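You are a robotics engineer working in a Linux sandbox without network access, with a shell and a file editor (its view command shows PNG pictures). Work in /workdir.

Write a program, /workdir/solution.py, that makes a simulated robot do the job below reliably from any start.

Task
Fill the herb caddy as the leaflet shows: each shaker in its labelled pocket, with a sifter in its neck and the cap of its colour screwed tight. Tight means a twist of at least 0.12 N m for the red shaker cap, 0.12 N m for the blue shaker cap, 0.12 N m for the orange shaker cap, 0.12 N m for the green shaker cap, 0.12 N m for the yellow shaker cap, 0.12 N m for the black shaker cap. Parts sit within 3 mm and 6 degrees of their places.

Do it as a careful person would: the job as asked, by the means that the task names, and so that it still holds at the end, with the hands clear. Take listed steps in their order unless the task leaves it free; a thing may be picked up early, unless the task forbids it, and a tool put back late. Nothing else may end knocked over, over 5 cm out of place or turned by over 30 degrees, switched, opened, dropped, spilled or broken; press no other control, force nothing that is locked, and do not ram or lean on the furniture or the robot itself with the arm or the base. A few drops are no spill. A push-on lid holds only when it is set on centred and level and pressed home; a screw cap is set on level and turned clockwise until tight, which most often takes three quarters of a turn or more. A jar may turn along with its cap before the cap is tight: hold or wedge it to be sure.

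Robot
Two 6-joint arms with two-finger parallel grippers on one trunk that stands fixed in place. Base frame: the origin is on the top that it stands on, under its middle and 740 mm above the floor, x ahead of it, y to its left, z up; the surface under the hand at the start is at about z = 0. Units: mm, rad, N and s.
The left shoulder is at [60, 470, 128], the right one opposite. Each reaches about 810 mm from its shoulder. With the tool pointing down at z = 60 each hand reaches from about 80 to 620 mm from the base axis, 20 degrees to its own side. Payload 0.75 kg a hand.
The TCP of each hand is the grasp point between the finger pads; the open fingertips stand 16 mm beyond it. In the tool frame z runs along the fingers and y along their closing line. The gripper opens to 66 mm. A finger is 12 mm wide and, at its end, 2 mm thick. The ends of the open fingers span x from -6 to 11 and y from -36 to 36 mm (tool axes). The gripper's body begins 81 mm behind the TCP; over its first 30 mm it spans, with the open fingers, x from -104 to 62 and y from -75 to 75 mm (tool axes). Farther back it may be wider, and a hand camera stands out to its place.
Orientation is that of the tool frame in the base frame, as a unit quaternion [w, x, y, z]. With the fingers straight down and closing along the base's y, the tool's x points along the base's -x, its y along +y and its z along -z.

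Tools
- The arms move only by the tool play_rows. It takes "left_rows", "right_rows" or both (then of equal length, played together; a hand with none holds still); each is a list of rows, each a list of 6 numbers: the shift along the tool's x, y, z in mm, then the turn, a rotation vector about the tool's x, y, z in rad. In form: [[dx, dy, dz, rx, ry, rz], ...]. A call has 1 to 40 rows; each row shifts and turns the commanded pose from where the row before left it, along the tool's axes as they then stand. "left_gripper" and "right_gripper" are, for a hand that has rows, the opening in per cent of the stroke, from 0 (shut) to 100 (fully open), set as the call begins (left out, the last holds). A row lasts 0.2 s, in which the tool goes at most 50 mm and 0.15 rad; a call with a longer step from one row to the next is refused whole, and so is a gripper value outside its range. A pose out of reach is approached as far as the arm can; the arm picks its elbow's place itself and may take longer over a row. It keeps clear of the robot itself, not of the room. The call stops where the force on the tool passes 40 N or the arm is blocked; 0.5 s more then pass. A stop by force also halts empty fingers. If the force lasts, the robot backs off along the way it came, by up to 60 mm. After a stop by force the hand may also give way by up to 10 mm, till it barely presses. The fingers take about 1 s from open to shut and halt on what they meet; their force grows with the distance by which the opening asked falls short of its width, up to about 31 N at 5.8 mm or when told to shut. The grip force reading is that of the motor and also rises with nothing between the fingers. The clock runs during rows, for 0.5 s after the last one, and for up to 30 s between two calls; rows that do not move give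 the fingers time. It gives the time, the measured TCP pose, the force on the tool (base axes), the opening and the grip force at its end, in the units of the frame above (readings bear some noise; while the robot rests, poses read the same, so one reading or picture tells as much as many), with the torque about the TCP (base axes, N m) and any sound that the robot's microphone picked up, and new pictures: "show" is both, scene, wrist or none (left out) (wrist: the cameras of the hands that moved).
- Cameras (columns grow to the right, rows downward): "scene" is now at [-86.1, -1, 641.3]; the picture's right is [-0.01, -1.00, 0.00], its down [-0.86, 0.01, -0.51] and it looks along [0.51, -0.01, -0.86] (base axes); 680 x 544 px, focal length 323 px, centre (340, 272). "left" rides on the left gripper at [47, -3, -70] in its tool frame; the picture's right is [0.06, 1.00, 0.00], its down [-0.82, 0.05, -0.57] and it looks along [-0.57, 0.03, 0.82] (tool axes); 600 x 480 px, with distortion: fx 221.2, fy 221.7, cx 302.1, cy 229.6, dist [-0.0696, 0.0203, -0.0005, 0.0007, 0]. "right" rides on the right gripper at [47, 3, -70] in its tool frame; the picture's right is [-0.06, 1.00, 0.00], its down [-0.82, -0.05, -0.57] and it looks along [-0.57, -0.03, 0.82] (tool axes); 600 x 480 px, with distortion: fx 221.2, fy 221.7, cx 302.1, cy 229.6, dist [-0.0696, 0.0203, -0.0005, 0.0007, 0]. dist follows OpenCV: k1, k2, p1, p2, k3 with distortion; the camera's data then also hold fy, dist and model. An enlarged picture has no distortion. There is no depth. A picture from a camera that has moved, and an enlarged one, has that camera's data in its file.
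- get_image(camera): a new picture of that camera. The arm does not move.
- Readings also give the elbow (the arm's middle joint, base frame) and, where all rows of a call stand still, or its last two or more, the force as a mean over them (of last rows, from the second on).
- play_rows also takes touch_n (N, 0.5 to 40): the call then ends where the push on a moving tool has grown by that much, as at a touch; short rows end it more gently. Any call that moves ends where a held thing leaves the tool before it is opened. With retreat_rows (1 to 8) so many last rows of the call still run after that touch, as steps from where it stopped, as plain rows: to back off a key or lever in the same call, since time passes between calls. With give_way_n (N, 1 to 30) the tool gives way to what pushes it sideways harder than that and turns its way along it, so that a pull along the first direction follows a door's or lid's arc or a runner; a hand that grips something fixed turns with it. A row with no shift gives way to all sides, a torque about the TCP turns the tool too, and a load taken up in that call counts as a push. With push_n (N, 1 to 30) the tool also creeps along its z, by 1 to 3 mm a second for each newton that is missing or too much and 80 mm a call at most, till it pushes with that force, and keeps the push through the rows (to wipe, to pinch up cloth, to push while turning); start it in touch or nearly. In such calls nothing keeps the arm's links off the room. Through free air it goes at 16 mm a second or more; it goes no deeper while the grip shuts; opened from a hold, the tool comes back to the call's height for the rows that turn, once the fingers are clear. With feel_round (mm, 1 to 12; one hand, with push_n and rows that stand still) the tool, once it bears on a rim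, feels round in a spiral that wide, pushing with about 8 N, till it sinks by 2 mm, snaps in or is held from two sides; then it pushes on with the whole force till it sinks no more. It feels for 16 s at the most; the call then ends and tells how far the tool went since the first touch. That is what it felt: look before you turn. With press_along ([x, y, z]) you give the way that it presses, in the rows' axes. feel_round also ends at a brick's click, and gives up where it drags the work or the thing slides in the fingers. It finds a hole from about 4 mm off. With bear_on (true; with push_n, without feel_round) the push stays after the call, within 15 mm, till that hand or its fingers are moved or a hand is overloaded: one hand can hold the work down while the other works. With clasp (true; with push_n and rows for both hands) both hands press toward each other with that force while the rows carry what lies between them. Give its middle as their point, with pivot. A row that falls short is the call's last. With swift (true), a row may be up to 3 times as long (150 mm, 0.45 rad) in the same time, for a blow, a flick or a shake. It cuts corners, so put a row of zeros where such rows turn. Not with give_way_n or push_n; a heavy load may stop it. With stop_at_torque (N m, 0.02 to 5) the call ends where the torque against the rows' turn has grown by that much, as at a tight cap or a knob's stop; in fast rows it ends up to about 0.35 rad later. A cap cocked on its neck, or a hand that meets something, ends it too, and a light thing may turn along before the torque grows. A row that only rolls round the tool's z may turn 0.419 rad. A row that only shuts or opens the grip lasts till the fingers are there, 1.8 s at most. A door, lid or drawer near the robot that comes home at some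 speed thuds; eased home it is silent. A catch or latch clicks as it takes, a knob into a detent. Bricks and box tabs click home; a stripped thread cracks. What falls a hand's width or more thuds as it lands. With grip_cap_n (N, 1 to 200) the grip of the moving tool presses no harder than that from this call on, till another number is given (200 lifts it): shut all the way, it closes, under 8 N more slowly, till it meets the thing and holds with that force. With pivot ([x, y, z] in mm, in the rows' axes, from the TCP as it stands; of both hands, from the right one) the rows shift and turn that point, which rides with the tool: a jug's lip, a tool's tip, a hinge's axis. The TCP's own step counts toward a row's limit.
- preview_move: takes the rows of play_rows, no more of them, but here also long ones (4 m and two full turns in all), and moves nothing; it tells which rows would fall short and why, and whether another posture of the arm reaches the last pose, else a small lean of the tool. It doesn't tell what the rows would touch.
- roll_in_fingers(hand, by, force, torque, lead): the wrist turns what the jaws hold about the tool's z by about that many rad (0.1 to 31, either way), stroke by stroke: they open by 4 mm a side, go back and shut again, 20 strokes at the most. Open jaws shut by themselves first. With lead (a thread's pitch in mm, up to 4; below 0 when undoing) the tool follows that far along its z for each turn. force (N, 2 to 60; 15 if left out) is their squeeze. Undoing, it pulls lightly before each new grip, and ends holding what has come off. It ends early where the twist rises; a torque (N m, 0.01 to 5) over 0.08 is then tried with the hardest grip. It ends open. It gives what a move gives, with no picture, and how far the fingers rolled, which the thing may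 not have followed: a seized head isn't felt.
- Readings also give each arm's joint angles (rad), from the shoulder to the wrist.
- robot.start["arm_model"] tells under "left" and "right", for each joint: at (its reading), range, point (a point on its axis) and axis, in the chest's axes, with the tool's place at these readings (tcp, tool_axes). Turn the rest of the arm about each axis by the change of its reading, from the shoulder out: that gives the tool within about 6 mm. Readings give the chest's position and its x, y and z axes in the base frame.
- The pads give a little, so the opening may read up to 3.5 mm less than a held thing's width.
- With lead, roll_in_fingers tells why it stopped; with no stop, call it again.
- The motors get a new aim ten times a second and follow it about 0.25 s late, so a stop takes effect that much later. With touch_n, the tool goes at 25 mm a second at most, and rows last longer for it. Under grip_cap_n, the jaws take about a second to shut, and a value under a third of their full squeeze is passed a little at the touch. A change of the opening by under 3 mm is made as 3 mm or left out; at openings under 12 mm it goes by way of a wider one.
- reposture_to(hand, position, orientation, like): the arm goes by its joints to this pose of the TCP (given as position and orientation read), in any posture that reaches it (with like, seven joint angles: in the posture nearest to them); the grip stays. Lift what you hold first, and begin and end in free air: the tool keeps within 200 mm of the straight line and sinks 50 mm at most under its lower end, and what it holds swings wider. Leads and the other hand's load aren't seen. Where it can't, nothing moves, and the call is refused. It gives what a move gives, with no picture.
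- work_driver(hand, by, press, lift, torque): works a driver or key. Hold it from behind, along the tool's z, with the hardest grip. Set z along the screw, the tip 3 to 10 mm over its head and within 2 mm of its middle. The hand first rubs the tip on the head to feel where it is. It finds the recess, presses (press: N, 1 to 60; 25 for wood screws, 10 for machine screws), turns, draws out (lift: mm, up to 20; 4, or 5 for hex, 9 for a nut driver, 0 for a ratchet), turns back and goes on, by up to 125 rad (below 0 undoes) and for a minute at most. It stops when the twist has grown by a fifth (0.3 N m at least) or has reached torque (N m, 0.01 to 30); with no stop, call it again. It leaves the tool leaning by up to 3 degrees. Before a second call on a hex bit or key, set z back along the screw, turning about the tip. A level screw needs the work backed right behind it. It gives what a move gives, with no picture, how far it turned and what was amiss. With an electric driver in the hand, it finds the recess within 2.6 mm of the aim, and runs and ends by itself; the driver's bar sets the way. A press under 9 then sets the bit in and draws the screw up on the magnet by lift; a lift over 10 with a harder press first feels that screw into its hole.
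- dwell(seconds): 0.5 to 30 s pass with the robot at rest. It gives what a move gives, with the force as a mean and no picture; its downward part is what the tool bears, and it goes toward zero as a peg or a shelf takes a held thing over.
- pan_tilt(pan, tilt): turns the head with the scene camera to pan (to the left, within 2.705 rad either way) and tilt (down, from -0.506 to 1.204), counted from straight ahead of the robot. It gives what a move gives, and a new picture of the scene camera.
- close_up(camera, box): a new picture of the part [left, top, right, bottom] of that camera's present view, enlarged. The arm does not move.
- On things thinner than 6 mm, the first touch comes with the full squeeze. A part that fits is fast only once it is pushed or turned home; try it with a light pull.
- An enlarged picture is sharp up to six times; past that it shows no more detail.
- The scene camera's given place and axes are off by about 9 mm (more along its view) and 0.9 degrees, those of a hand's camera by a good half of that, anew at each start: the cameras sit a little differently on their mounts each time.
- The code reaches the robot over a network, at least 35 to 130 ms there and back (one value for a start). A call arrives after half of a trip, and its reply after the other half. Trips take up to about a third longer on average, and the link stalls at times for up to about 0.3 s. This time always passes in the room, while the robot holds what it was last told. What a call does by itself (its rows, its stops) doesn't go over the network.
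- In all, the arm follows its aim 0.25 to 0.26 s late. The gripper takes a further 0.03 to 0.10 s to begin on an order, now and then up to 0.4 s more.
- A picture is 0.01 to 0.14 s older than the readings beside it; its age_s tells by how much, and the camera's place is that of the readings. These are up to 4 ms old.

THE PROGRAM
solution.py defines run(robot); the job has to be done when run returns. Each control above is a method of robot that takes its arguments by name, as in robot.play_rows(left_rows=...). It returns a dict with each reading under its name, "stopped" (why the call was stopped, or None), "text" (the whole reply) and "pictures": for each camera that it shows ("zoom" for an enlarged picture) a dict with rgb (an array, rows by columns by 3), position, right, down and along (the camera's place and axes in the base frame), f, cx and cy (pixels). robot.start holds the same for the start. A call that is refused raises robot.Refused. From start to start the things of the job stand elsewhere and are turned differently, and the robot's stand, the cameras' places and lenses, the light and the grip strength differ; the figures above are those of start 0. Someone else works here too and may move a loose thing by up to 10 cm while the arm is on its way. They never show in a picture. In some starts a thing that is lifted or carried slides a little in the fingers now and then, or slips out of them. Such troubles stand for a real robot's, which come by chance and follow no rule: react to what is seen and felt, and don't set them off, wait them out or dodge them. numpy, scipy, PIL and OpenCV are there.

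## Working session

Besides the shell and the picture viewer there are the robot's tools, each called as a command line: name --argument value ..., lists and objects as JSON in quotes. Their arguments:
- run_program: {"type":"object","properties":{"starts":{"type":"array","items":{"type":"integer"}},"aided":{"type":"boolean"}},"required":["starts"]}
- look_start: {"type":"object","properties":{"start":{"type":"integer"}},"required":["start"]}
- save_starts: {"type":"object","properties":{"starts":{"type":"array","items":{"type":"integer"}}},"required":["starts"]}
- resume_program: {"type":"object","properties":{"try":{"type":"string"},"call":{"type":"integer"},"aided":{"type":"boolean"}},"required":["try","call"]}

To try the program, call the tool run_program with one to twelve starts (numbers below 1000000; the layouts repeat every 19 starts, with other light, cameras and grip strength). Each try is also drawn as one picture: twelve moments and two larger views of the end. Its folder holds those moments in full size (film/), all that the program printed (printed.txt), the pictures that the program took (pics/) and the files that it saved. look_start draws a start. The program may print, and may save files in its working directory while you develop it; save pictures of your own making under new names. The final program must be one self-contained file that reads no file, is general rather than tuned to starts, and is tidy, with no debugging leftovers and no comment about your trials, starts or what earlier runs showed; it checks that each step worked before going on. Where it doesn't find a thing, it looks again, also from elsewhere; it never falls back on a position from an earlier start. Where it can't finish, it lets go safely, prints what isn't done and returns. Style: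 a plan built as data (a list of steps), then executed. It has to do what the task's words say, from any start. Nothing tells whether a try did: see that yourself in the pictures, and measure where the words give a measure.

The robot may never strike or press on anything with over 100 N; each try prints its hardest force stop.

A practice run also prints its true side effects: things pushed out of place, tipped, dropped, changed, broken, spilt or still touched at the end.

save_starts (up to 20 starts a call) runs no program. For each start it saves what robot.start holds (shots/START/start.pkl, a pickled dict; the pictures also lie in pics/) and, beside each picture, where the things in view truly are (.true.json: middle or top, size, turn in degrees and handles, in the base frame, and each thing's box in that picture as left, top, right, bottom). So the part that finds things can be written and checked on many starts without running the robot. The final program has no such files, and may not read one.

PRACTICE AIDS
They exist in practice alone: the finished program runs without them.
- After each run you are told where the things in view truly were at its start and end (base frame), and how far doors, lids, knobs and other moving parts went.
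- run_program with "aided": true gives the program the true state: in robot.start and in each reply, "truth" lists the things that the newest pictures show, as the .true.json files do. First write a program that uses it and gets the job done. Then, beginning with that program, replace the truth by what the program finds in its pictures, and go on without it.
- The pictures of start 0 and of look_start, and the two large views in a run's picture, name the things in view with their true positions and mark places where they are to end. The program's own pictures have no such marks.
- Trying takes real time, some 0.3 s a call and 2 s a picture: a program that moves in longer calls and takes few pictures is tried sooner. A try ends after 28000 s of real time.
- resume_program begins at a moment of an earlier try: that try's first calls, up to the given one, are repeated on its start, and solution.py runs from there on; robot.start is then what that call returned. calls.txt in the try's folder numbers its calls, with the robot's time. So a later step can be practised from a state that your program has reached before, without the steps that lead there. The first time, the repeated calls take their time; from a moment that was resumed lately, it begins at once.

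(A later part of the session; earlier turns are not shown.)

```bash
cd /workdir && cat src/p4_bench.py
```

```text
# ------------------------------------------------------------------ what stands where

Thing = namedtuple("Thing", "kind colour pose")
Post = namedtuple("Post", "place radius top")

ZONES = [((60, -250), (560, 250)), ((60, 90), (560, 530)), ((60, -530), (560, -90))]
PARKING, SAFE_HEIGHT, MARGIN, TRAY_RIM = np.array([300.0, 400.0, 220.0]), 132.0, 12.0, 16.0
# The views that calibrate an arm: distance, roll, lean outward and sideways.
CALIBRATION_VIEWS = [(190, 0, (0, 0)), (230, -0.9, (0, 0.25)), (200, -1.8, (0, 0)), (240, -2.6, (0.2, -0.2)),
                     (180, -0.3, (-0.2, -0.25)), (240, 0.8, (0.35, 0)), (190, 1.6, (0, 0.15)), (230, 2.6, (0, 0))]
# Where the left hand looks for what the head does not find; the right one does so on its own side.
LOOKOUTS = [(200, 90), (400, 90), (450, 280), (250, 280), (400, 460)]
# How far a pose may be from what is expected: a shift and a turn.
UNCALIBRATED = (30, 30, 15, 0.1, 0.1, 0.2)
FROM_AFAR = (8, 8, 2.5, 0.006, 0.006, 0.2)
STANDING = (8, 8, 2.5, 0.004, 0.004, 0.2)
LYING = (8, 8, 3.0, 0.05, 0.05, 0.2)
NEAR_BY = (3, 3, 0.7, 0.002, 0.002, 0.02)
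IN_POCKET = (0.8, 0.8, 0.4, 0.004, 0.004, 0.04)
FALLEN = (8, 8, 8, 0.25, 0.25, 0.25)
FALLEN_AFAR = (4, 4, 4, 0.1, 0.1, 0.1)


def bodies_of(things):
    return [carried(thing.pose, body_of(thing.kind)) for thing in things]


def place_of(thing):
    return middle_of(thing.kind, thing.pose)


def doubt_of(thing):
    """How far a loose thing may be from where it was last seen."""
    if slant_of(thing.pose) > LEANING:
        return FALLEN
    return STANDING if slant_of(thing.pose) < 0.04 else LYING


def pitch_of(seat):
    """How far a held thing's top is turned from the wrist towards the hand's camera."""
    return float(np.arctan2(seat[0, 2], -seat[2, 2]))


def askew(held):
    return abs(pitch_of(held.pose)) > 0.15


def fingers_on(arm, kind):
    """Whether the shut fingers stand as far apart as such a thing is wide."""
    return abs(arm.opening + 1.5 - KINDS[kind].width) < 4


def on_table(T):
    return standing(at_height(T[:3, 3], 0), yaw_of(T))


class Bench:
    """The arms, and what is known of the things on the table."""

    def __init__(self, robot):
        self.robot = robot
        self.arms = [Arm(robot, side) for side in ("right", "left")]
        self.levelling = None
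        self.overview = None
        self.caddy = None
        self.loose = []
        self.seated = {}
        self.mistaken = []
        self.bumps = []
        self.balked = []
        self.calibration_views = deque(CALIBRATION_VIEWS)

    def nearer_arm(self, place):
        return min(self.arms, key=lambda arm: arm.chain.radius(place))

    # -- looking from the head

    def park(self, arm):
        place = PARKING * arm.mirror
        if np.linalg.norm(arm.tool[:3, 3] - place) > 25:
            arm.travel(pointing_down(place, bearing(place - arm.chain.shoulder)), 180)

    def use(self, arm):
        """Gets the other arm out of this one's way."""
        for other in self.arms:
            if other is not arm:
                self.park(other)
        return arm

    def scene(self, zone=None):
        """A picture of the scene camera, or a close-up of a zone of the table."""
        if zone is None:
            picture = self.robot.get_image(camera="scene")["pictures"]["scene"]
        else:
            box = self.overview.box_round(at_height(grid(*zip(*zone)), 20))
            picture = self.robot.close_up(camera="scene", box=box)["pictures"]["zoom"]
        gains = balance_of(picture["rgb"])
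        levelling = np.eye(4) if self.levelling is None else self.levelling
        return View(picture, levelling @ camera_pose(picture), np.ones(3) if gains is None else gains)

    def survey(self):
        """Finds the caddy and all loose things anew, with both arms out of the way."""
        for arm in sorted(self.arms, key=lambda arm: abs(arm.tool[1, 3])):
            self.park(arm)
        self.overview = self.scene()
        views = [self.scene(ZONES[0])]
        if not self.seated:
            self.sight_caddy(views[0])
        views += [self.scene(zone) for zone in ZONES[1:]]
        self.loose = []
        self.gather([(view, *zone, 2.0) for view, zone in zip(views, ZONES)], FROM_AFAR, FALLEN_AFAR, self.mistaken)

    def missing(self):
        """The parts that are neither known on the table, nor in a hand, nor in their places."""
        known = [thing[:2] for thing in self.loose + self.things_in_caddy() + [arm.held for arm in self.arms if arm.held]]
        parts = [(kind, colour) for kind in ("shaker", "cap") for colour in POCKETS if (kind, colour) not in known]
        return parts + [("sifter", None)] * (sum(kind == "sifter" for kind, _ in known) < len(POCKETS))

    def gather(self, sights, upright, fallen, mistaken=()):
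        """Notes the missing parts that some views show, each given with two corners and a floor.

        The plainly upright ones come first; any others are then sought in what is left of the views.
        """
        def fits(finder, part, doubt, hidden):
            return [fit for view, low, high, floor in sights
                    for fit in finder(view.without(body for body in bodies_of(hidden) if floor < 50 or body[:, 2].max() > floor + 15),
                                      *part, low, high, doubt, floor)]

        def note(part, fits):
            for fit in sorted(fits, key=lambda fit: -backing(fit) * (1.2 if slant_of(fit.pose) < 0.04 else 1)):
                thing = Thing(*part, fit.pose)
                taken = self.loose + [other for other in self.things_in_caddy() if other.kind == thing.kind]
                taken += [other for other in mistaken if other[:2] == part]
                if (part in self.missing() and self.can_lie(thing)
                        and all(np.linalg.norm(place_of(thing) - place_of(other)) > 22 for other in taken)):
                    self.loose.append(thing)

        standing_fits = {part: fits(find, part, upright, self.things_in_caddy()) for part in self.missing()}
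        for part, found in standing_fits.items():
            note(part, [fit for fit in found if fit.seen > 0.7])
        for part in self.missing():
            note(part, standing_fits[part] + fits(find_fallen, part, fallen, self.things_in_caddy() + self.loose))

    def can_lie(self, thing):
        """Whether a thing at this pose would be clear of the table, the caddy's body and the robot."""
        place, floor = place_of(thing), POCKET_FLOOR if self.caddy_gap(place_of(thing)) < 0 else 0
        return (bottom_of(thing.kind, thing.pose) > floor - 6
                and all(apart(place, post.place) > post.radius for post in self.own_posts()))

    def forget(self, thing):
        self.loose = [other for other in self.loose if other is not thing]

    def sight_caddy(self, view):
        """Finds the empty caddy; the first time, its level top sets the scene camera straight."""
        first = self.levelling is None
        fits = find(view, "caddy", None, *ZONES[0], (30, 30, 12, 0.02, 0.02, 0.2) if first else STANDING, 0.0)
        if not fits:
            raise Trouble("the caddy is not to be seen")
        seen = fits[0].pose
        if first:
            eye = view.camera[:3, 3]
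            rotation = turn(yaw_of(seen) * UP) @ seen[:3, :3].T
            levelling = pose(rotation, eye - rotation @ eye)
            self.levelling = shifted(levelling, -(levelling @ seen)[2, 3] * UP)
            seen = self.levelling @ seen
            for each in (view, self.overview):
                each.camera = self.levelling @ each.camera
        self.caddy = on_table(seen)

    # -- looking from the hand

    def calibrate(self, side):
        """Learns the errors of an arm's readings from the caddy's labels, seen from several sides."""
        arm = self.use(next(arm for arm in self.arms if arm.side == side))
        chain, sightings, missed = arm.chain, [], 0
        for view in list(self.calibration_views):
            arm.travel(chain.looking_at(self.caddy[:3, 3] + CADDY_TOP * UP, *view), SAFE_HEIGHT)
            view, errors = arm.look(), chain.errors
            fit = find_near(view, "caddy", None, self.caddy, 50, UNCALIBRATED)
            sighting = fit and (arm.joints, inverse(view.camera) @ fit.pose, fit.firmness)
            if fit and chain.fit_errors([*sightings, sighting], self.caddy) < 6:
                sightings.append(sighting)
            else:
                chain.errors, missed = errors, missed + 1
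            if missed > 2:
                chain.errors = np.zeros_like(errors)
                self.calibration_views.rotate(-2)
                raise Trouble(f"the {arm.side} hand does not see the caddy where it was")

    def search(self):
        """Looks into the caddy and over the table with the hands' cameras for what the head does not find."""
        lookouts = [(self.nearer_arm(self.caddy[:3, 3]), self.caddy[:3, 3], (POCKET_FLOOR, CADDY_TOP, POCKET_FLOOR + NECK))]
        lookouts += [(arm, at_height(place, 0) * arm.mirror, (2.0,)) for arm in self.arms for place in LOOKOUTS]
        for roll in (0, 2):
            for arm, place, floors in lookouts:
                if self.missing():
                    self.use(arm).travel(arm.chain.looking_at(place, 300, roll), 180)
                    view = self.towards(arm, arm.look(place + 140 * heading(np.arange(8) * np.pi / 4)), place, [])
                    self.gather([(view, place[:2] - 130, place[:2] + 130, floor) for floor in floors], LYING, FALLEN)

    def towards(self, arm, view, place, things=None):
        """The view, masked where a held thing, or a thing nearer than this place, is in the way."""
        eye = view.camera[:3, 3]
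        if things is None:
            things = [thing for thing in self.loose + self.things_in_caddy()
                      if 25 < apart(place_of(thing), place) and apart(place_of(thing), eye) < apart(place, eye)]
        held = [arm.held._replace(pose=arm.tool @ arm.held.pose)] if arm.held else []
        return view.without(bodies_of(things + held))

    def examine(self, arm, thing):
        """A thing as the hand's camera finds it near its known place, however it lies, and the view of it."""
        kind, colour, T = thing
        place = place_of(thing)
        view = self.towards(arm, arm.look(place + 55 * heading(np.arange(8) * np.pi / 4)), place)
        stood, floor = slant_of(T) < 0.04, bottom_of(kind, T)
        fit = find_tipped(view, kind, colour, T if stood else standing(at_height(place, floor)), 20, STANDING)
        stands = fit and slant_of(fit.pose) < 0.04 and fit.seen >= CLEARLY_SEEN[kind]
        if not (stood and {"shaker": fit, "sifter": stands, "cap": False}[kind]):
            others = find_fallen(view, kind, colour, place[:2] - 30, place[:2] + 30, FALLEN, floor)
            others = [other for other in others if not stands or slant_of(other.pose) > 1]
            if others and (fit is None or backing(others[0]) > 1.1 * backing(fit)):
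                fit = others[0]
        if fit is None:
            self.mistaken.append(thing)
            raise Trouble(f"the {kind} is not where it was")
        return thing._replace(pose=fit.pose), view

    def sight(self, arm, thing, within, doubt):
        """A thing as a close-up of the hand's camera shows it within some mm of its known pose, or None."""
        view = arm.look(carried(thing.pose, (1 + within / 20) * body_of(thing.kind) * [1, 1, 0.8]))
        fit = find_tipped(self.towards(arm, view, place_of(thing)), *thing, within, doubt)
        return fit and thing._replace(pose=fit.pose)

    def fit_caddy(self, arm, view, guess, doubt):
        """The caddy's pose as the hand sees it between the things in it, or None."""
        view = self.towards(arm, view, guess[:3, 3], self.loose + self.things_in_caddy(guess))
        fit = fit_outline(view, "caddy", None, guess, doubt, (6, 4, 3, 2, 1.2, 0.8))
        return fit.pose if fit.seen >= LEAST_SEEN["caddy"] and fit.count >= 30 else None

    def check_caddy(self, arm):
        """Corrects the caddy's pose to what this hand sees; if it has gone, seeks it from higher up."""
        seen = self.fit_caddy(arm, arm.look(), on_table(self.caddy), NEAR_BY)
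        if seen is None:
            self.seek_caddy(arm)
            raise Trouble("the caddy was not where it had been")
        self.caddy = seen

    def seek_caddy(self, arm):
        place = self.caddy[:3, 3]
        for roll in (0, 1.5, -1.5):
            arm.travel(arm.chain.looking_at(place, 310, roll), 180)
            view = arm.look()
            for rough in spot_caddy(view, None, place[:2] - 120, place[:2] + 120, 0.0):
                seen = self.fit_caddy(arm, view, rough, STANDING)
                if seen is not None:
                    self.caddy = seen
                    return

    def check_held(self, arm, doubted=False):
        """Measures how the held thing sits in the fingers; False if it is felt there but not made out."""
        kind, colour, seat = arm.held
        if not fingers_on(arm, kind):
            raise Trouble(f"the {kind} has left the fingers")
        view = arm.look(carried(arm.tool @ seat, 1.25 * body_of(kind)))
        fit = find_held(view, kind, colour, arm.tool @ seat, arm.tool, 1.1 if doubted or askew(arm.held) else 1.4)
        if fit is not None:
            arm.held = Thing(kind, colour, inverse(arm.tool) @ fit.pose)
        return fit is not None

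    # -- room

    def things_in_caddy(self, caddy=None):
        caddy = self.caddy if caddy is None else caddy
        return [Thing(kind, colour, caddy @ seat) for (kind, colour), seat in self.seated.items()]

    def pocket(self, colour):
        return self.caddy @ standing((*POCKETS[colour], POCKET_FLOOR))

    def caddy_gap(self, points):
        """How far points are from the caddy, seen from above; below zero within it."""
        beyond = np.abs(carried(inverse(self.caddy), points)[..., :2]) - CADDY_HALF
        return np.linalg.norm(np.maximum(beyond, 0), axis=-1) + np.minimum(beyond.max(-1), 0)

    def own_posts(self):
        """Upright cylinders round the robot's mast and the feet of its arms."""
        feet = [Post(arm.chain.shoulder, *size) for arm in self.arms for size in ((80, 180), (112, 22))]
        return [Post((0, 0), 35, 700), Post((0, 0), 62, 20), *feet]

    def posts(self):
        """Upright cylinders round all that stands on the table."""
        posts = self.own_posts() + self.bumps
        things = self.loose + self.things_in_caddy()
        for thing, body in zip(things, bodies_of(things)):
            posts.append(Post(place_of(thing), apart(body, place_of(thing)).max(), body[:, 2].max()))
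        return posts

    def clearance(self, points, but):
        """The least gap between these points and all things except the ones at one place."""
        gaps = [np.maximum(self.caddy_gap(points), points[:, 2] - CADDY_TOP)]
        gaps += [np.maximum(apart(points, post.place) - post.radius, points[:, 2] - post.top)
                 for post in self.posts() if but is None or apart(post.place, but) > 15]
        return float(np.min(gaps))

    def headroom(self, arm, places):
        """How high the TCP has to be at each place for the hand and its load to pass over all there."""
        rings = [(np.hypot(*arm.load[:, :2].T).max(), arm.load[:, 2].max())]
        rings += [(np.hypot(x, y), z) for x, y, z in hand(arm.opening) if y >= 0]
        anywhere = max([TRAY_RIM] + [KINDS[kind].top + 4 for kind, _ in self.missing()])
        tops = [(self.caddy_gap(places), CADDY_TOP), (np.zeros(len(places)), anywhere)]
        tops += [(apart(places, post.place) - post.radius, post.top) for post in self.posts()]
        return MARGIN + np.max([np.where(gap < radius + MARGIN, top + depth, 0)
                                for gap, top in tops for radius, depth in rings], 0)

    def bare(self, points):
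        """Whether the last survey showed bare table at each of these points."""
        return self.overview.share("table", points) > 0.4

    def open_table(self, points):
        """How far each point is from the nearest spot that is not bare table, such as a tray's rim."""
        corner, cell = np.array([-120, -600]), 4
        spots = at_height(grid(np.arange(corner[0], 600, cell), np.arange(corner[1], 600, cell)), 0)
        bare = cv2.medianBlur((self.bare(spots) & self.bare(spots + TRAY_RIM * UP)).astype(np.uint8), 3)
        gaps = cell * cv2.distanceTransform(np.pad(bare, 1), cv2.DIST_L2, 5)[1:-1, 1:-1]
        i, j = np.moveaxis(np.clip(np.round((points[..., :2] - corner) / cell), 0, np.array(bare.shape) - 1), -1, 0)
        return gaps[i.astype(int), j.astype(int)]
```

```bash
cd /workdir && cat src/p5_work.py
```

```text
# ------------------------------------------------------------------ handling

# How an upright thing is taken: the TCP's height over its foot, its axis along the tool's x, and the
# open gap.  A fallen one is pinched at the height of its waist, which then lies this deep in the tool.
Grasp = namedtuple("Grasp", "height ahead opening waist depth")
GRASPS = {"shaker": Grasp(58.0, 3.0, 60.0, 48.0, 6.0), "sifter": Grasp(23.5, 3.0, 47.0, 10.0, 12.0),
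          "cap": Grasp(21.0, 0.0, 56.0, 12.0, 8.0)}
# How near to its shoulder's axis, and how far from it, an upright hand can pick.
FOOT_ROOM, PICKING_REACH = 150.0, 566.0
# How far the tool leans about its closing line to turn a thing: camera down, and camera up.
SWING = (-0.87, 0.70)


def leaning(yaw, lean):
    """The axes of a tool whose wrist is leant from the vertical towards its heading."""
    return turn(yaw * UP) @ turn([0, lean, 0]) @ DOWN


def pinch_of(thing, yaw, lean=0.0):
    """The tool pose that takes a fallen thing, with the fingertips just clear of what it lies on."""
    grasp, axes = GRASPS[thing.kind], leaning(yaw, lean)
    tool = pose(axes, carried(thing.pose, grasp.waist * UP) - axes @ [3, 0, grasp.depth])
    tips = carried(tool, [(x, 0, TIP) for x in (-4, 10)])
    return shifted(tool, max(bottom_of(thing.kind, thing.pose) + 1.5 - tips[:, 2].min(), 0) * UP)


def grasp_of(arm, thing, yaw):
    """The tool pose, of this heading, that takes a thing; near the arm's own foot the wrist leans away."""
    place, grasp, own = place_of(thing), GRASPS[thing.kind], yaw - yaw_of(thing.pose)
    lean = 0.3 * ramp(FOOT_ROOM + 22 - arm.chain.radius(place), 0, 45) * np.cos(arm.chain.roll_for(place, yaw))
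    if slant_of(thing.pose) > LEANING:
        return pinch_of(thing, yaw, lean)
    upright = thing.pose @ pointing_down(grasp.ahead * heading(own) + grasp.height * UP, own)
    return upright @ about(np.array([grasp.ahead, 0, TIP - 4]), turn([0, lean, 0]))


def yaws_for(kind, T):
    """The headings from which a thing of this kind and pose can be held."""
    if slant_of(T) > LEANING and tilt_of(T) > 0.2:
        return bearing(T[:3, 2]) + np.array([0, np.pi])
    return yaw_of(T) + np.arange(0, 2 * np.pi - 0.01, np.pi / 2 if kind == "shaker" else np.pi / 12)


def squared(kind, seat):
    """How a thing sits in the tool once the pads have centred it and turned it to lie flat between them."""
    axes = turn([0, -pitch_of(seat), 0]) @ DOWN
    twist = yaw_of(pose(axes.T) @ seat)
    twist -= wrapped(twist, np.pi / 2) if kind == "shaker" else 0
    waist = GRASPS[kind].waist * UP
    return pose(axes @ turn(twist * UP), carried(seat, waist) * [1, 0, 1] - axes @ waist)


def unevenness(view, thing, yaw):
    """How strong the edges are where the fingertips would come down: a tray's rim shows so."""
    across, along = heading(yaw + np.pi / 2), heading(yaw)
    spots = grid([*range(-32, -21, 2), *range(22, 33, 2)], range(-12, 9, 2))
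    points = at_height(place_of(thing), bottom_of(thing.kind, thing.pose) + 9) + spots[..., :1] * across + spots[..., 1:] * along
    grey = np.log(view.sample(view.pixels(points)).mean(-1) + 10)
    change = [np.abs(np.diff(part, axis=axis))[np.delete(seen, 0, axis) & np.delete(seen, -1, axis)]
              for part, seen in zip(np.split(grey, 2), np.split(view.shows(points), 2)) for axis in (0, 1)]
    return float(np.mean(np.append(ramp(np.concatenate(change), 0.06, 0.2), 0.1)))


class Hands(Bench):
    """Takes things up and puts them down."""

    def merit(self, arm, tool, opening, place):
        """How good a tool pose is to work in: clear of things and of the arm's own foot, and easy on the wrist."""
        roll = abs(arm.chain.roll_for(place, yaw_of(tool)))
        points = carried(tool, hand(opening))
        ahead = max(points[:, 0].max() - 500, 0)
        cramped = max(FOOT_ROOM + 35 * min(roll, 1) - arm.chain.radius(place), 0)
        balked = sum(apart(tool[:3, 3], other[:3, 3]) < 15 and abs(wrapped(yaw_of(tool) - yaw_of(other))) < 0.4
                     for other in self.balked)
        return (min(self.clearance(points, place), 12) - roll - 100 * (roll > FULL_ROLL)
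                - 3 * cramped - 0.1 * ahead - 40 * balked)

    def best_yaw(self, arm, thing, view=None):
        def merit(yaw):
            rough = unevenness(view, thing, yaw) if view and thing.kind != "shaker" else 0
            return self.merit(arm, grasp_of(arm, thing, yaw), GRASPS[thing.kind].opening, place_of(thing)) - 60 * rough

        return max(yaws_for(thing.kind, thing.pose), key=merit)

    def shut_on(self, arm, thing, tool):
        """Shuts the fingers on a thing at this tool pose; gives the thing as it then sits in the tool."""
        self.balked.append(tool)
        arm.move(tool, speed=12)
        if arm.tool[2, 3] > tool[2, 3] + 7:
            raise Trouble(f"something is in the way to the {thing.kind}")
        arm.settle(tool, level=1.5, upright=0.8 if thing.kind == "sifter" else 1.5)
        seat = squared(thing.kind, inverse(arm.tool) @ thing.pose)
        arm.grip(0)
        if not fingers_on(arm, thing.kind):
            raise Trouble(f"the fingers did not close on the {thing.kind}")
        self.balked.pop()
        return thing._replace(pose=seat)

    def close_on(self, arm, thing, yaw):
        """Takes a last close look at a thing from just above it, goes down and shuts the fingers."""
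        tool = grasp_of(arm, thing, yaw)
        top = carried(inverse(tool) @ thing.pose, body_of(thing.kind))[:, 2].min()
        arm.travel(tool @ pose(None, (top - TIP - 8) * UP), SAFE_HEIGHT, GRASPS[thing.kind].opening)
        thing = self.sight(arm, thing, 8, doubt_of(thing))
        if thing is None:
            raise Trouble("the part has gone from under the hand")
        if thing.kind == "shaker" or slant_of(thing.pose) > LEANING:
            yaw = min(yaws_for(thing.kind, thing.pose), key=lambda other: abs(wrapped(other - yaw)))
        tool = grasp_of(arm, thing, yaw)
        miss = carried(inverse(tool), arm.tool[:3, 3])
        if np.hypot(*miss[:2]) > 2.5:
            arm.settle(tool @ pose(None, miss[2] * UP), level=1.5, upright=2.5, tries=3)
        return self.shut_on(arm, thing, tool)

    def pick(self, arm, thing):
        tool = grasp_of(arm, thing, self.best_yaw(self.use(arm), thing))
        back = max(SAFE_HEIGHT - tool[2, 3], 60) / -tool[2, 2]
        arm.travel(tool @ pose(None, -back * UP), SAFE_HEIGHT, GRASPS[thing.kind].opening)
        self.forget(thing)
        thing, view = self.examine(arm, thing)
        arm.held = self.close_on(arm, thing, self.best_yaw(arm, thing, view))
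        arm.move(arm.tool @ pose(None, -15 * UP), speed=12)

    def holding(self, arm, place, yaw, above=0.0):
        """The tool pose, of about this heading, in which the held thing stands at a pose or above it."""
        twist = yaw - yaw_of(place @ inverse(arm.held.pose))
        if arm.held.kind == "shaker":
            twist -= wrapped(twist, np.pi / 2)
        tool = place @ standing(above * UP, twist) @ inverse(arm.held.pose)
        return arm.chain.within_reach(tool, arm.held.pose[:3, 3])

    def bring(self, arm, target):
        """Takes the lowest way to a tool pose: whatever slips from the fingers should not fall far."""
        chain, ends, depth = arm.chain, np.array([arm.tool[:3, 3], target[:3, 3]]), arm.load[:, 2].max()
        detours = np.vstack([np.zeros(3), 75 * heading(np.arange(12) * np.pi / 6)])
        routes = []
        for first in ends[0] + detours:
            for last in ends[1] + detours:
                corners = np.array([ends[0], first, last, ends[1]])
                along = np.r_[0, np.cumsum(apart(corners[1:], corners[:-1]))]
                marks = np.linspace(0, along[-1], int(along[-1] / 12) + 2)
                places = np.stack([np.interp(marks, along, part) for part in corners.T], 1)
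                radii = chain.radius(places)
                if (places[:, 0].max() < ends[:, 0].max() + 10 and radii.max() < max(PICKING_REACH, *radii[[0, -1]]) + 1
                        and radii.min() > min(200, *radii[[0, -1]]) - 1):
                    routes.append(places)
        heights = np.split(self.headroom(arm, np.vstack(routes)), np.cumsum([len(places) for places in routes])[:-1])
        places, heights = min(zip(routes, heights), key=lambda pair: np.sum((pair[1] - depth + 20) ** 2))
        heights = np.minimum(heights, SAFE_HEIGHT - TIP + depth)
        heights[-1] = max(heights[-1], target[2, 3])
        steps = np.abs(np.arange(len(places)) - np.arange(len(places))[:, None])
        places[:, 2] = np.max(heights - 14 * np.maximum(steps - 1, 0), 1)
        attitudes = np.linspace(chain.polar(arm.tool)[3:], chain.polar(target)[3:], len(places))
        route = [chain.from_polar(np.r_[chain.polar(pose(DOWN, place))[:3], attitude])
                 for place, attitude in zip(places, attitudes)]
        arm.regain_aim()
        arm.move(route[0], *route[1:-1:2], route[-1], target, speed=35)

    def carry(self, arm, place, above, outward=None):
        """Brings the held thing over a pose, its camera looking `outward` if it can; gives the heading."""
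        def merit(yaw):
            facing_out = 0 if outward is None else 3 * np.cos(yaw - bearing(outward))
            return self.merit(arm, self.holding(arm, place, yaw), arm.opening + 10, place[:3, 3]) + facing_out

        yaw = max(yaws_for(arm.held.kind, place), key=merit)
        self.bring(arm, self.holding(arm, place, yaw, above))
        return yaw

    def let_go(self, arm, by=13):
        """Opens the fingers and draws them straight up."""
        arm.held = None
        if not arm.lost:
            arm.relax()
        arm.grip(min(arm.opening + by, STROKE))
        arm.move(raised(arm.tool, SAFE_HEIGHT), speed=25, free=False)

    def free_places(self, arms):
        """Places on the bare table that these arms reach, and how much room there is round each."""
        places = at_height(grid(np.arange(15, 420, 5), np.arange(-400, 401, 5)).reshape(-1, 2), 0)
        reach = np.array([arm.chain.radius(places) for arm in arms])
        open_table = self.open_table(places)
        room = [self.caddy_gap(places) - 55, open_table - 45, np.full(len(places), 20)]
        room += [apart(places, post.place) - post.radius - (115 if post.top > 120 else 55) for post in self.posts()]
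        room = np.min(room, 0) - 0.05 * np.abs(reach.max(0) - 400)
        fit = (open_table > 32) & (reach.max(0) < PICKING_REACH) & (room > -45)
        if not fit.any():
            raise Trouble("there is no free place on the table")
        return places[fit], room[fit]

    def touch_down(self, arm, tool):
        """Lowers the held thing from above a tool pose in which it rests on the table; gives it as it lies."""
        arm.move(shifted(tool, 4 * UP), speed=8, free=False)
        if arm.tool[2, 3] < tool[2, 3] + 10:
            arm.move(shifted(tool, -3 * UP), speed=3, free=False)
        thing = arm.held._replace(pose=arm.tool @ arm.held.pose)
        if arm.tool[2, 3] > tool[2, 3] + 6:
            self.bumps.append(Post(place_of(thing), 10, TRAY_RIM))
            raise Trouble("the table is not free there")
        return thing._replace(pose=shifted(thing.pose, -bottom_of(thing.kind, thing.pose) * UP))

    def set_down(self, arm, arms):
        """Stands the held thing on the table, if it can where all these arms reach it."""
        if abs(pitch_of(self.use(arm).held.pose)) > LEANING:
            thing = self.stand_up(arm)
        else:
            places, room = self.free_places(arms)
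            place = standing(places[room.argmax()])
            yaw = self.carry(arm, place, 22)
            self.check_held(arm)
            thing = self.touch_down(arm, self.holding(arm, place, yaw))
        self.loose.append(thing._replace(pose=on_table(thing.pose)))
        self.let_go(arm)
        return self.loose[-1]

    def turning_place(self, arm):
        """A free place, and a heading square to the arm, at which the hand has room to lean both ways."""
        swung = np.vstack([carried(pose(leaning(0, lean), 20 * UP), hand(STROKE)) for lean in (*SWING, 0)]
                          + [at_height(grid((-45, 0, 45), (-22, 22)).reshape(-1, 2), 0)])
        places = self.free_places([arm])[0]
        places = places[(places[:, :2] % 15 == 0).all(1) & (np.abs(arm.chain.radius(places) - 370) < 140)]
        choices = [(place, bearing(place - arm.chain.shoulder) + side * np.pi / 2) for place in places for side in (-1, 1)]
        if not choices:
            raise Trouble("there is no room to turn a thing over")
        sweeps = np.array([carried(standing(*choice), swung) for choice in choices])
        room = np.minimum(np.maximum(self.open_table(sweeps), sweeps[..., 2] - TRAY_RIM + 15).min(1), 25)
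        room += [min(self.clearance(sweep, None), 40) for sweep in sweeps]
        return choices[np.argmax(room - 0.02 * apart(sweeps.mean(1), arm.tool[:3, 3]))]

    def stand_up(self, arm):
        """Turns a thing that is held askew upright: lays it down, leans the hand and grips it anew, as often as need be."""
        place, yaw = self.turning_place(arm)
        kind = arm.held.kind

        def resting_tool(lean, above=0.0):
            return resting(kind, leaning(yaw, lean) @ arm.held.pose[:3, :3], place, above) @ inverse(arm.held.pose)

        self.bring(arm, resting_tool(0, 20))
        gripped = 0.0
        for _ in range(4):
            self.check_held(arm)
            pitch = wrapped(pitch_of(arm.held.pose) - 0.3) + 0.3
            quarters = min(range(-2, 3), key=lambda count: (max(abs(pitch - count * np.pi / 2 - np.mean(SWING)), 1.0), abs(count)))
            lean = pitch - quarters * np.pi / 2
            arm.move(*[resting_tool(step, 14) for step in np.linspace(gripped, lean, 5)], speed=15)
            thing = self.touch_down(arm, resting_tool(lean))
            if quarters == 0:
                return thing
            arm.held, gripped = None, SWING[quarters < 0]
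            arm.relax()
            arm.grip(arm.opening + 7)
            swing = [pinch_of(thing, yaw, step) for step in np.linspace(lean, gripped, 5)]
            arm.move(*[shifted(tool, 3 * UP) for tool in swing], speed=15, free=False)
            arm.held = self.shut_on(arm, thing, swing[-1])
            arm.move(shifted(arm.tool, 14 * UP), speed=10)
        raise Trouble(f"the {kind} cannot be stood up")
```

```bash
cd /workdir && cat src/p6_job.py
```

```text
# ------------------------------------------------------------------ the job

# Each part's way in: how far above its place the last look is taken, the rim is met and nothing can catch
# any more; and how far past its place it is pressed.
Entry = namedtuple("Entry", "view rim inside press")
ENTRIES = {"shaker": Entry(40.0, 20.5, 17.0, 3.0), "sifter": Entry(32.0, 6.0, 3.2, 4.0),
           "cap": Entry(35.0, 14.0, 10.0, 4.0)}
EASY_REACH, WORKING_REACH, LONGEST_SLIDE = 549.0, 557.0, 42.0
# Twists as the wrist reads them, its own friction included; 0.12 N m is asked for.
FIRM, TIGHT = 0.18, 0.3
# How far the wrist rolls, and how far a tight cap is turned back to square its shaker in the pocket.
WRIST_STOP, POCKET_PLAY = 2.85, 0.125


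def sits(thing, place):
    """Whether a thing, as it is seen, stands level at this place and not above it."""
    return (apart(thing.pose[:3, 3], place[:3, 3]) < (6 if thing.kind == "cap" else 4.5)
            and thing.pose[2, 3] < place[2, 3] + 3.5 and slant_of(thing.pose) < 0.14)


class Job(Hands):
    """The steps of the plan; each can be called again after a trouble."""

    def __init__(self, robot):
        super().__init__(robot)
        self.slid = np.zeros(3)
        self.doubted = None
        self.tight = set()

    def reach_to(self, places):
        """How far the nearer arm has to reach to each place."""
        return np.min([arm.chain.radius(places) for arm in self.arms], 0)

    # -- the caddy

    def best_slide(self):
        """The shift over bare table that brings the caddy's open pockets within easy reach."""
        pockets = np.array([self.pocket(colour)[:3, 3] for colour in POCKETS if colour not in self.tight])
        ring = grid(*[np.linspace(-half - 7, half + 7, 25) for half in CADDY_HALF])
        ring = carried(self.caddy, at_height(np.vstack([ring[0], ring[-1], ring[:, 0], ring[:, -1]]), 0))
        eye = self.overview.camera[:3, 3]

        def cost(shift):
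            swept = np.vstack([ring + shift, ring + shift / 2])
            swept = swept[np.minimum(self.caddy_gap(swept), self.caddy_gap(swept + (eye - swept) * CADDY_TOP / eye[2])) > 4]
            blocked = shift.any() and not self.bare(swept).all()
            return 10 * max(self.reach_to(pockets + shift).max() - EASY_REACH, 0) + np.linalg.norm(shift) + 1e4 * blocked

        shifts = at_height(grid(np.arange(-42, 1, 3), np.arange(-42, 43, 3)).reshape(-1, 2), 0)
        return min((shift for shift in shifts if np.linalg.norm(self.slid + shift) <= LONGEST_SLIDE), key=cost)

    def draw_caddy_near(self):
        """Slides the caddy a little, if a pocket is beyond both arms' reach, by a wall or a shaker in it."""
        if all(self.reach_to(self.pocket(colour)[:3, 3]) < WORKING_REACH for colour in POCKETS if colour not in self.tight):
            return
        shift = self.best_slide()
        if np.linalg.norm(shift) < 5:
            return
        if ("shaker", "red") in self.seated:
            handle = standing((*POCKETS["red"], POCKET_FLOOR + GRASPS["shaker"].height))
        else:
            handle = standing((*np.mean([POCKETS["red"], POCKETS["black"]], 0), CADDY_TOP - 13 + TIP))
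        arm = self.use(self.nearer_arm(carried(self.caddy, handle[:3, 3])))
        own = min((0, np.pi), key=lambda own: abs(arm.chain.roll_for(self.caddy[:3, 3], yaw_of(self.caddy) + own)))
        handle = handle @ pointing_down(3 * heading(own), own)
        for height in (SAFE_HEIGHT + 20, handle[2, 3] + 30):
            arm.travel(raised(self.caddy @ handle, height), SAFE_HEIGHT, 56)
            self.check_caddy(arm)
        arm.move(self.caddy @ handle, speed=12)
        arm.grip(0)
        if not 33 < arm.opening < 46:
            raise Trouble("the fingers did not close on the caddy")
        before, tool = self.caddy, arm.tool
        lead = shift
        for _ in range(5):
            arm.move(shifted(tool, lead), speed=5, free=False)
            left = shift - at_height(arm.tool[:3, 3] - tool[:3, 3], 0)
            if left @ shift < 2.5 * np.linalg.norm(shift):
                break
            lead = lead + 0.7 * left
        self.caddy = shifted(before, at_height(arm.tool[:3, 3] - tool[:3, 3], 0))
        self.slid += at_height(self.caddy[:3, 3] - before[:3, 3], 0)
        self.let_go(arm)
        self.check_caddy(arm)

    # -- bringing a part

    def locate(self, kind, colour):
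        """The loose things that can serve as this part; looks again, then from the hands, if there is none."""
        colour = None if kind == "sifter" else colour
        for look in (list, self.survey, self.search):
            look()
            things = [thing for thing in self.loose if thing[:2] == (kind, colour)]
            if things:
                return things
        raise Trouble(f"no {kind} is to be found")

    def fetch(self, kind, colour):
        """Takes a part into a hand that reaches its pocket, by way of the table if it lies too far off."""
        self.draw_caddy_near()
        pocket = self.pocket(colour)[:3, 3]
        able = [arm for arm in self.arms if arm.chain.radius(pocket) < WORKING_REACH] or [self.nearer_arm(pocket)]

        def taker(thing):
            arms = [arm for arm in able if arm.chain.radius(place_of(thing)) < PICKING_REACH]
            return min(arms or self.arms, key=lambda arm: arm.chain.radius(place_of(thing)))

        holder = next((arm for arm in self.arms if arm.held), None)
        if holder is None:
            things = self.locate(kind, colour)
            takers = [taker(thing) for thing in things]
            thing = min(things, key=lambda thing: (slant_of(thing.pose) > 0.1, taker(thing) not in able,
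                                                   -takers.count(taker(thing)), apart(place_of(thing), pocket)))
            holder = taker(thing)
            self.pick(holder, thing)
        for _ in range(3):
            if holder in able and not askew(holder.held):
                return self.use(holder)
            thing = self.set_down(holder, self.arms)
            holder = taker(thing)
            self.pick(holder, thing)
        raise Trouble(f"the {kind} cannot be brought to its place")

    # -- putting it in

    def seat_for(self, kind, colour):
        if kind == "shaker":
            return self.pocket(colour)
        return standing(carried(self.caddy @ self.seated["shaker", colour], NECK * UP))

    def note_shaker(self, colour, seen):
        """Keeps where a shaker stands, as far as its pocket's play allows."""
        seat = inverse(self.caddy) @ seen
        place = POCKETS[colour] + np.clip(seat[:2, 3] - POCKETS[colour], -2.5, 2.5)
        self.seated["shaker", colour] = standing(at_height(place, POCKET_FLOOR), yaw_of(seat))

    def check_shaker(self, arm, colour):
        """Measures where a shaker stands in its pocket, if enough of it shows."""
        shaker = self.caddy @ self.seated["shaker", colour]
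        view = self.towards(arm, arm.look(carried(shaker, 1.2 * body_of("shaker"))), shaker[:3, 3])
        fit = find_near(view, "shaker", colour, shaker, 2, IN_POCKET)
        if fit is not None:
            self.note_shaker(colour, fit.pose)

    def insert(self, arm, colour):
        """Lowers the held part into its place, and keeps hold of it."""
        kind = arm.held.kind
        place = self.seat_for(kind, colour)
        yaw = self.carry(arm, place, ENTRIES[kind].view, place[:3, 3] - self.caddy[:3, 3])
        for attempt in range(5):
            self.check_caddy(arm)
            if kind != "shaker":
                self.check_shaker(arm, colour)
            if not self.check_held(arm, doubted=attempt > 0) or askew(arm.held):
                raise Trouble(f"the {kind} does not sit well in the fingers")
            place = self.seat_for(kind, colour)
            if self.lower(arm, place, self.wind_up(arm) if kind == "cap" else yaw, feel=attempt > 1):
                self.seated[kind, colour] = inverse(self.caddy) @ standing(place[:3, 3], yaw_of(arm.tool @ arm.held.pose))
                return
            arm.relax()
            arm.move(raised(arm.tool, self.holding(arm, place, yaw, ENTRIES[kind].view)[2, 3]), speed=10, free=False)
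            arm.move(self.holding(arm, place, yaw, ENTRIES[kind].view))
        raise Trouble(f"the {kind} does not go in")

    def lower(self, arm, place, yaw, feel):
        """Centres the held part over the rim and lets it in, if need be by feeling round; True if it is home."""
        entry = ENTRIES[arm.held.kind]

        def height():
            return (arm.tool @ arm.held.pose)[2, 3] - place[2, 3]

        def below(level):
            return height() < level and apart((arm.tool @ arm.held.pose)[:3, 3], place[:3, 3]) < 6

        hover = arm.over(self.holding(arm, place, yaw, entry.rim), 5)
        arm.move(hover, speed=10)
        arm.settle(hover, arm.held.pose[:3, 3], level=0.6)
        for depth in (1, 3, 5.5):
            if not below(entry.inside):
                arm.dip(height() - entry.inside + depth)
        if feel and not below(entry.inside):
            arm.let_feel(arm.rows([STILL] * 3, push_n=10, feel_round=3))
            arm.relax()
        if not below(entry.inside):
            return False
        if height() > 7:
            arm.move(arm.over(self.holding(arm, place, yaw), 3), speed=6, free=False)
        for _ in range(4):
            before = height()
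            arm.dip(min(before, 6) + entry.press)
            if not 2.5 < height() < before - 2:
                break
        if arm.held.kind != "shaker":
            self.check_held(arm)
        return below(3.5) and slant_of(arm.tool @ arm.held.pose) < 0.12

    def confirm(self, arm, kind, colour):
        """Looks whether a part that has been let go sits in its place, and gives its pose.

        After a second look in vain the part is taken out again or, if it is not seen, counts as loose;
        only a cap that was felt to be tight is left as it is.
        """
        caddy = self.fit_caddy(arm, arm.look(), on_table(self.caddy), NEAR_BY)
        self.caddy = self.caddy if caddy is None else caddy
        place = self.caddy @ self.seated[kind, colour]
        seen = self.sight(arm, Thing(kind, colour, place), 10, STANDING)
        again, self.doubted = self.doubted == (kind, colour), None
        if seen and sits(seen, place):
            if kind == "shaker":
                self.note_shaker(colour, seen.pose)
            return seen.pose
        if not again:
            self.doubted = kind, colour
            self.seek_caddy(arm)
        elif colour in self.tight:
            return place
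        else:
            del self.seated[kind, colour]
            if seen:
                self.pick(arm, seen._replace(colour=None if kind == "sifter" else colour))
        raise Trouble(f"the {kind} does not sit in its place")

    def put_in(self, kind, colour):
        if (kind, colour) not in self.seated:
            arm = self.fetch(kind, colour)
            self.insert(arm, colour)
            self.let_go(arm)
        else:
            arm = self.hover_over(colour)
        self.confirm(arm, kind, colour)

    def hover_over(self, colour):
        pocket = self.pocket(colour)[:3, 3]
        arm = self.use(self.nearer_arm(pocket))
        roll = np.clip(arm.chain.roll_for(pocket, bearing(pocket - self.caddy[:3, 3])), -FULL_ROLL, FULL_ROLL)
        yaw = bearing(pocket - arm.chain.shoulder) + roll
        arm.travel(pointing_down(at_height(pocket, SAFE_HEIGHT), yaw), SAFE_HEIGHT, STROKE)
        return arm

    # -- screwing a cap

    def wind_up(self, arm):
        """Rolls the free hand back as far as it goes; gives its heading."""
        arm.roll(-FULL_ROLL - arm.wrist, 0.35)
        return yaw_of(arm.tool)

    def nip_up(self, arm):
        """Turns on in small steps, reading the twist at rest; True once it is well over what is asked."""
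        firm = 0
        for step in range(16):
            if arm.wrist > WRIST_STOP + 0.06 or step > 5 and not firm:
                break
            arm.roll(0.025, 0.025)
            firm += arm.twist > FIRM
            if firm >= (2 if arm.twist > TIGHT else 8):
                return True
        return False

    def twist(self, arm, colour):
        """Turns a gripped cap until it is tight or the wrist can go no farther, and lets go of it."""
        start, seat = arm.wrist, self.seated["cap", colour]
        for _ in range(5):
            if arm.wrist > WRIST_STOP - 0.05 or not fingers_on(arm, "cap"):
                break
            arm.roll(min(3.8, WRIST_STOP - arm.wrist), 0.1, THREAD_PITCH, stop_at_torque=0.1)
            if (arm.reply["stopped"] or arm.twist > FIRM) and self.nip_up(arm):
                self.tight.add(colour)
                arm.roll(-POCKET_PLAY, 0.05)
                break
        sunk = np.inf if colour in self.tight else THREAD_PITCH * (arm.wrist - start) / (2 * np.pi)
        self.seated["cap", colour] = shifted(seat, -min(sunk, seat[2, 3] - POCKET_FLOOR - SCREWED_DOWN) * UP)
        self.let_go(arm, STROKE)

    def screw_on(self, colour):
        if ("cap", colour) not in self.seated:
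            arm = self.fetch("cap", colour)
            self.insert(arm, colour)
            arm.held = None
            self.twist(arm, colour)
        else:
            arm = self.hover_over(colour)
        for _ in range(4):
            seen = self.confirm(arm, "cap", colour)
            if colour in self.tight:
                return
            self.close_on(arm, Thing("cap", colour, standing(seen[:3, 3])), self.wind_up(arm))
            self.twist(arm, colour)
        raise Trouble("the cap does not get tight")

    # -- troubles and the end

    def recover(self, afresh):
        """Frees the hands and looks at everything anew; a thing still held is set down only to start afresh."""
        for arm in self.arms:
            if arm.held and fingers_on(arm, arm.held.kind):
                arm.move(raised(arm.tool, SAFE_HEIGHT - TIP + arm.load[:, 2].max()), speed=20, free=False)
            else:
                self.let_go(arm)
        self.survey()
        if afresh:
            self.clear_hands()

    def clear_hands(self):
        """Leaves both hands empty and clear of the work."""
        for arm in self.arms:
            if arm.held:
                self.set_down(arm, [arm])
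            self.park(arm)


ORDER = ("orange", "red", "green", "blue", "black", "yellow")
Step = namedtuple("Step", "words action arguments")
PLAN = ([Step("find the caddy and its parts", Job.survey, ())]
        + [Step(f"calibrate the {side} arm", Job.calibrate, (side,)) for side in ("right", "left")]
        + [Step("look for any part that the head did not find", Job.search, ())]
        + [Step(f"stand the {colour} shaker in its pocket", Job.put_in, ("shaker", colour)) for colour in ORDER]
        + [Step(f"put a sifter in the {colour} shaker", Job.put_in, ("sifter", colour)) for colour in ORDER]
        + [Step(f"screw the {colour} cap tight", Job.screw_on, (colour,)) for colour in ORDER]
        + [Step("clear the hands", Job.clear_hands, ())])
ATTEMPTS = 7


def carry_out(job, step):
    """Tries a step, again after each trouble; True once it has worked."""
    for attempt in range(ATTEMPTS):
        try:
            if attempt:
                job.recover(afresh=attempt > 1)
            step.action(job, *step.arguments)
            return True
        except (Trouble, job.robot.Refused) as trouble:
            print(f"{step.words}: {trouble}")
    return False


def run(robot):
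    job = Job(robot)
    for number, step in enumerate(PLAN):
        if not carry_out(job, step):
            carry_out(job, PLAN[-1])
            print("Not done: " + "; ".join(step.words for step in PLAN[number:-1]))
            return
    print("The caddy is filled.")
```

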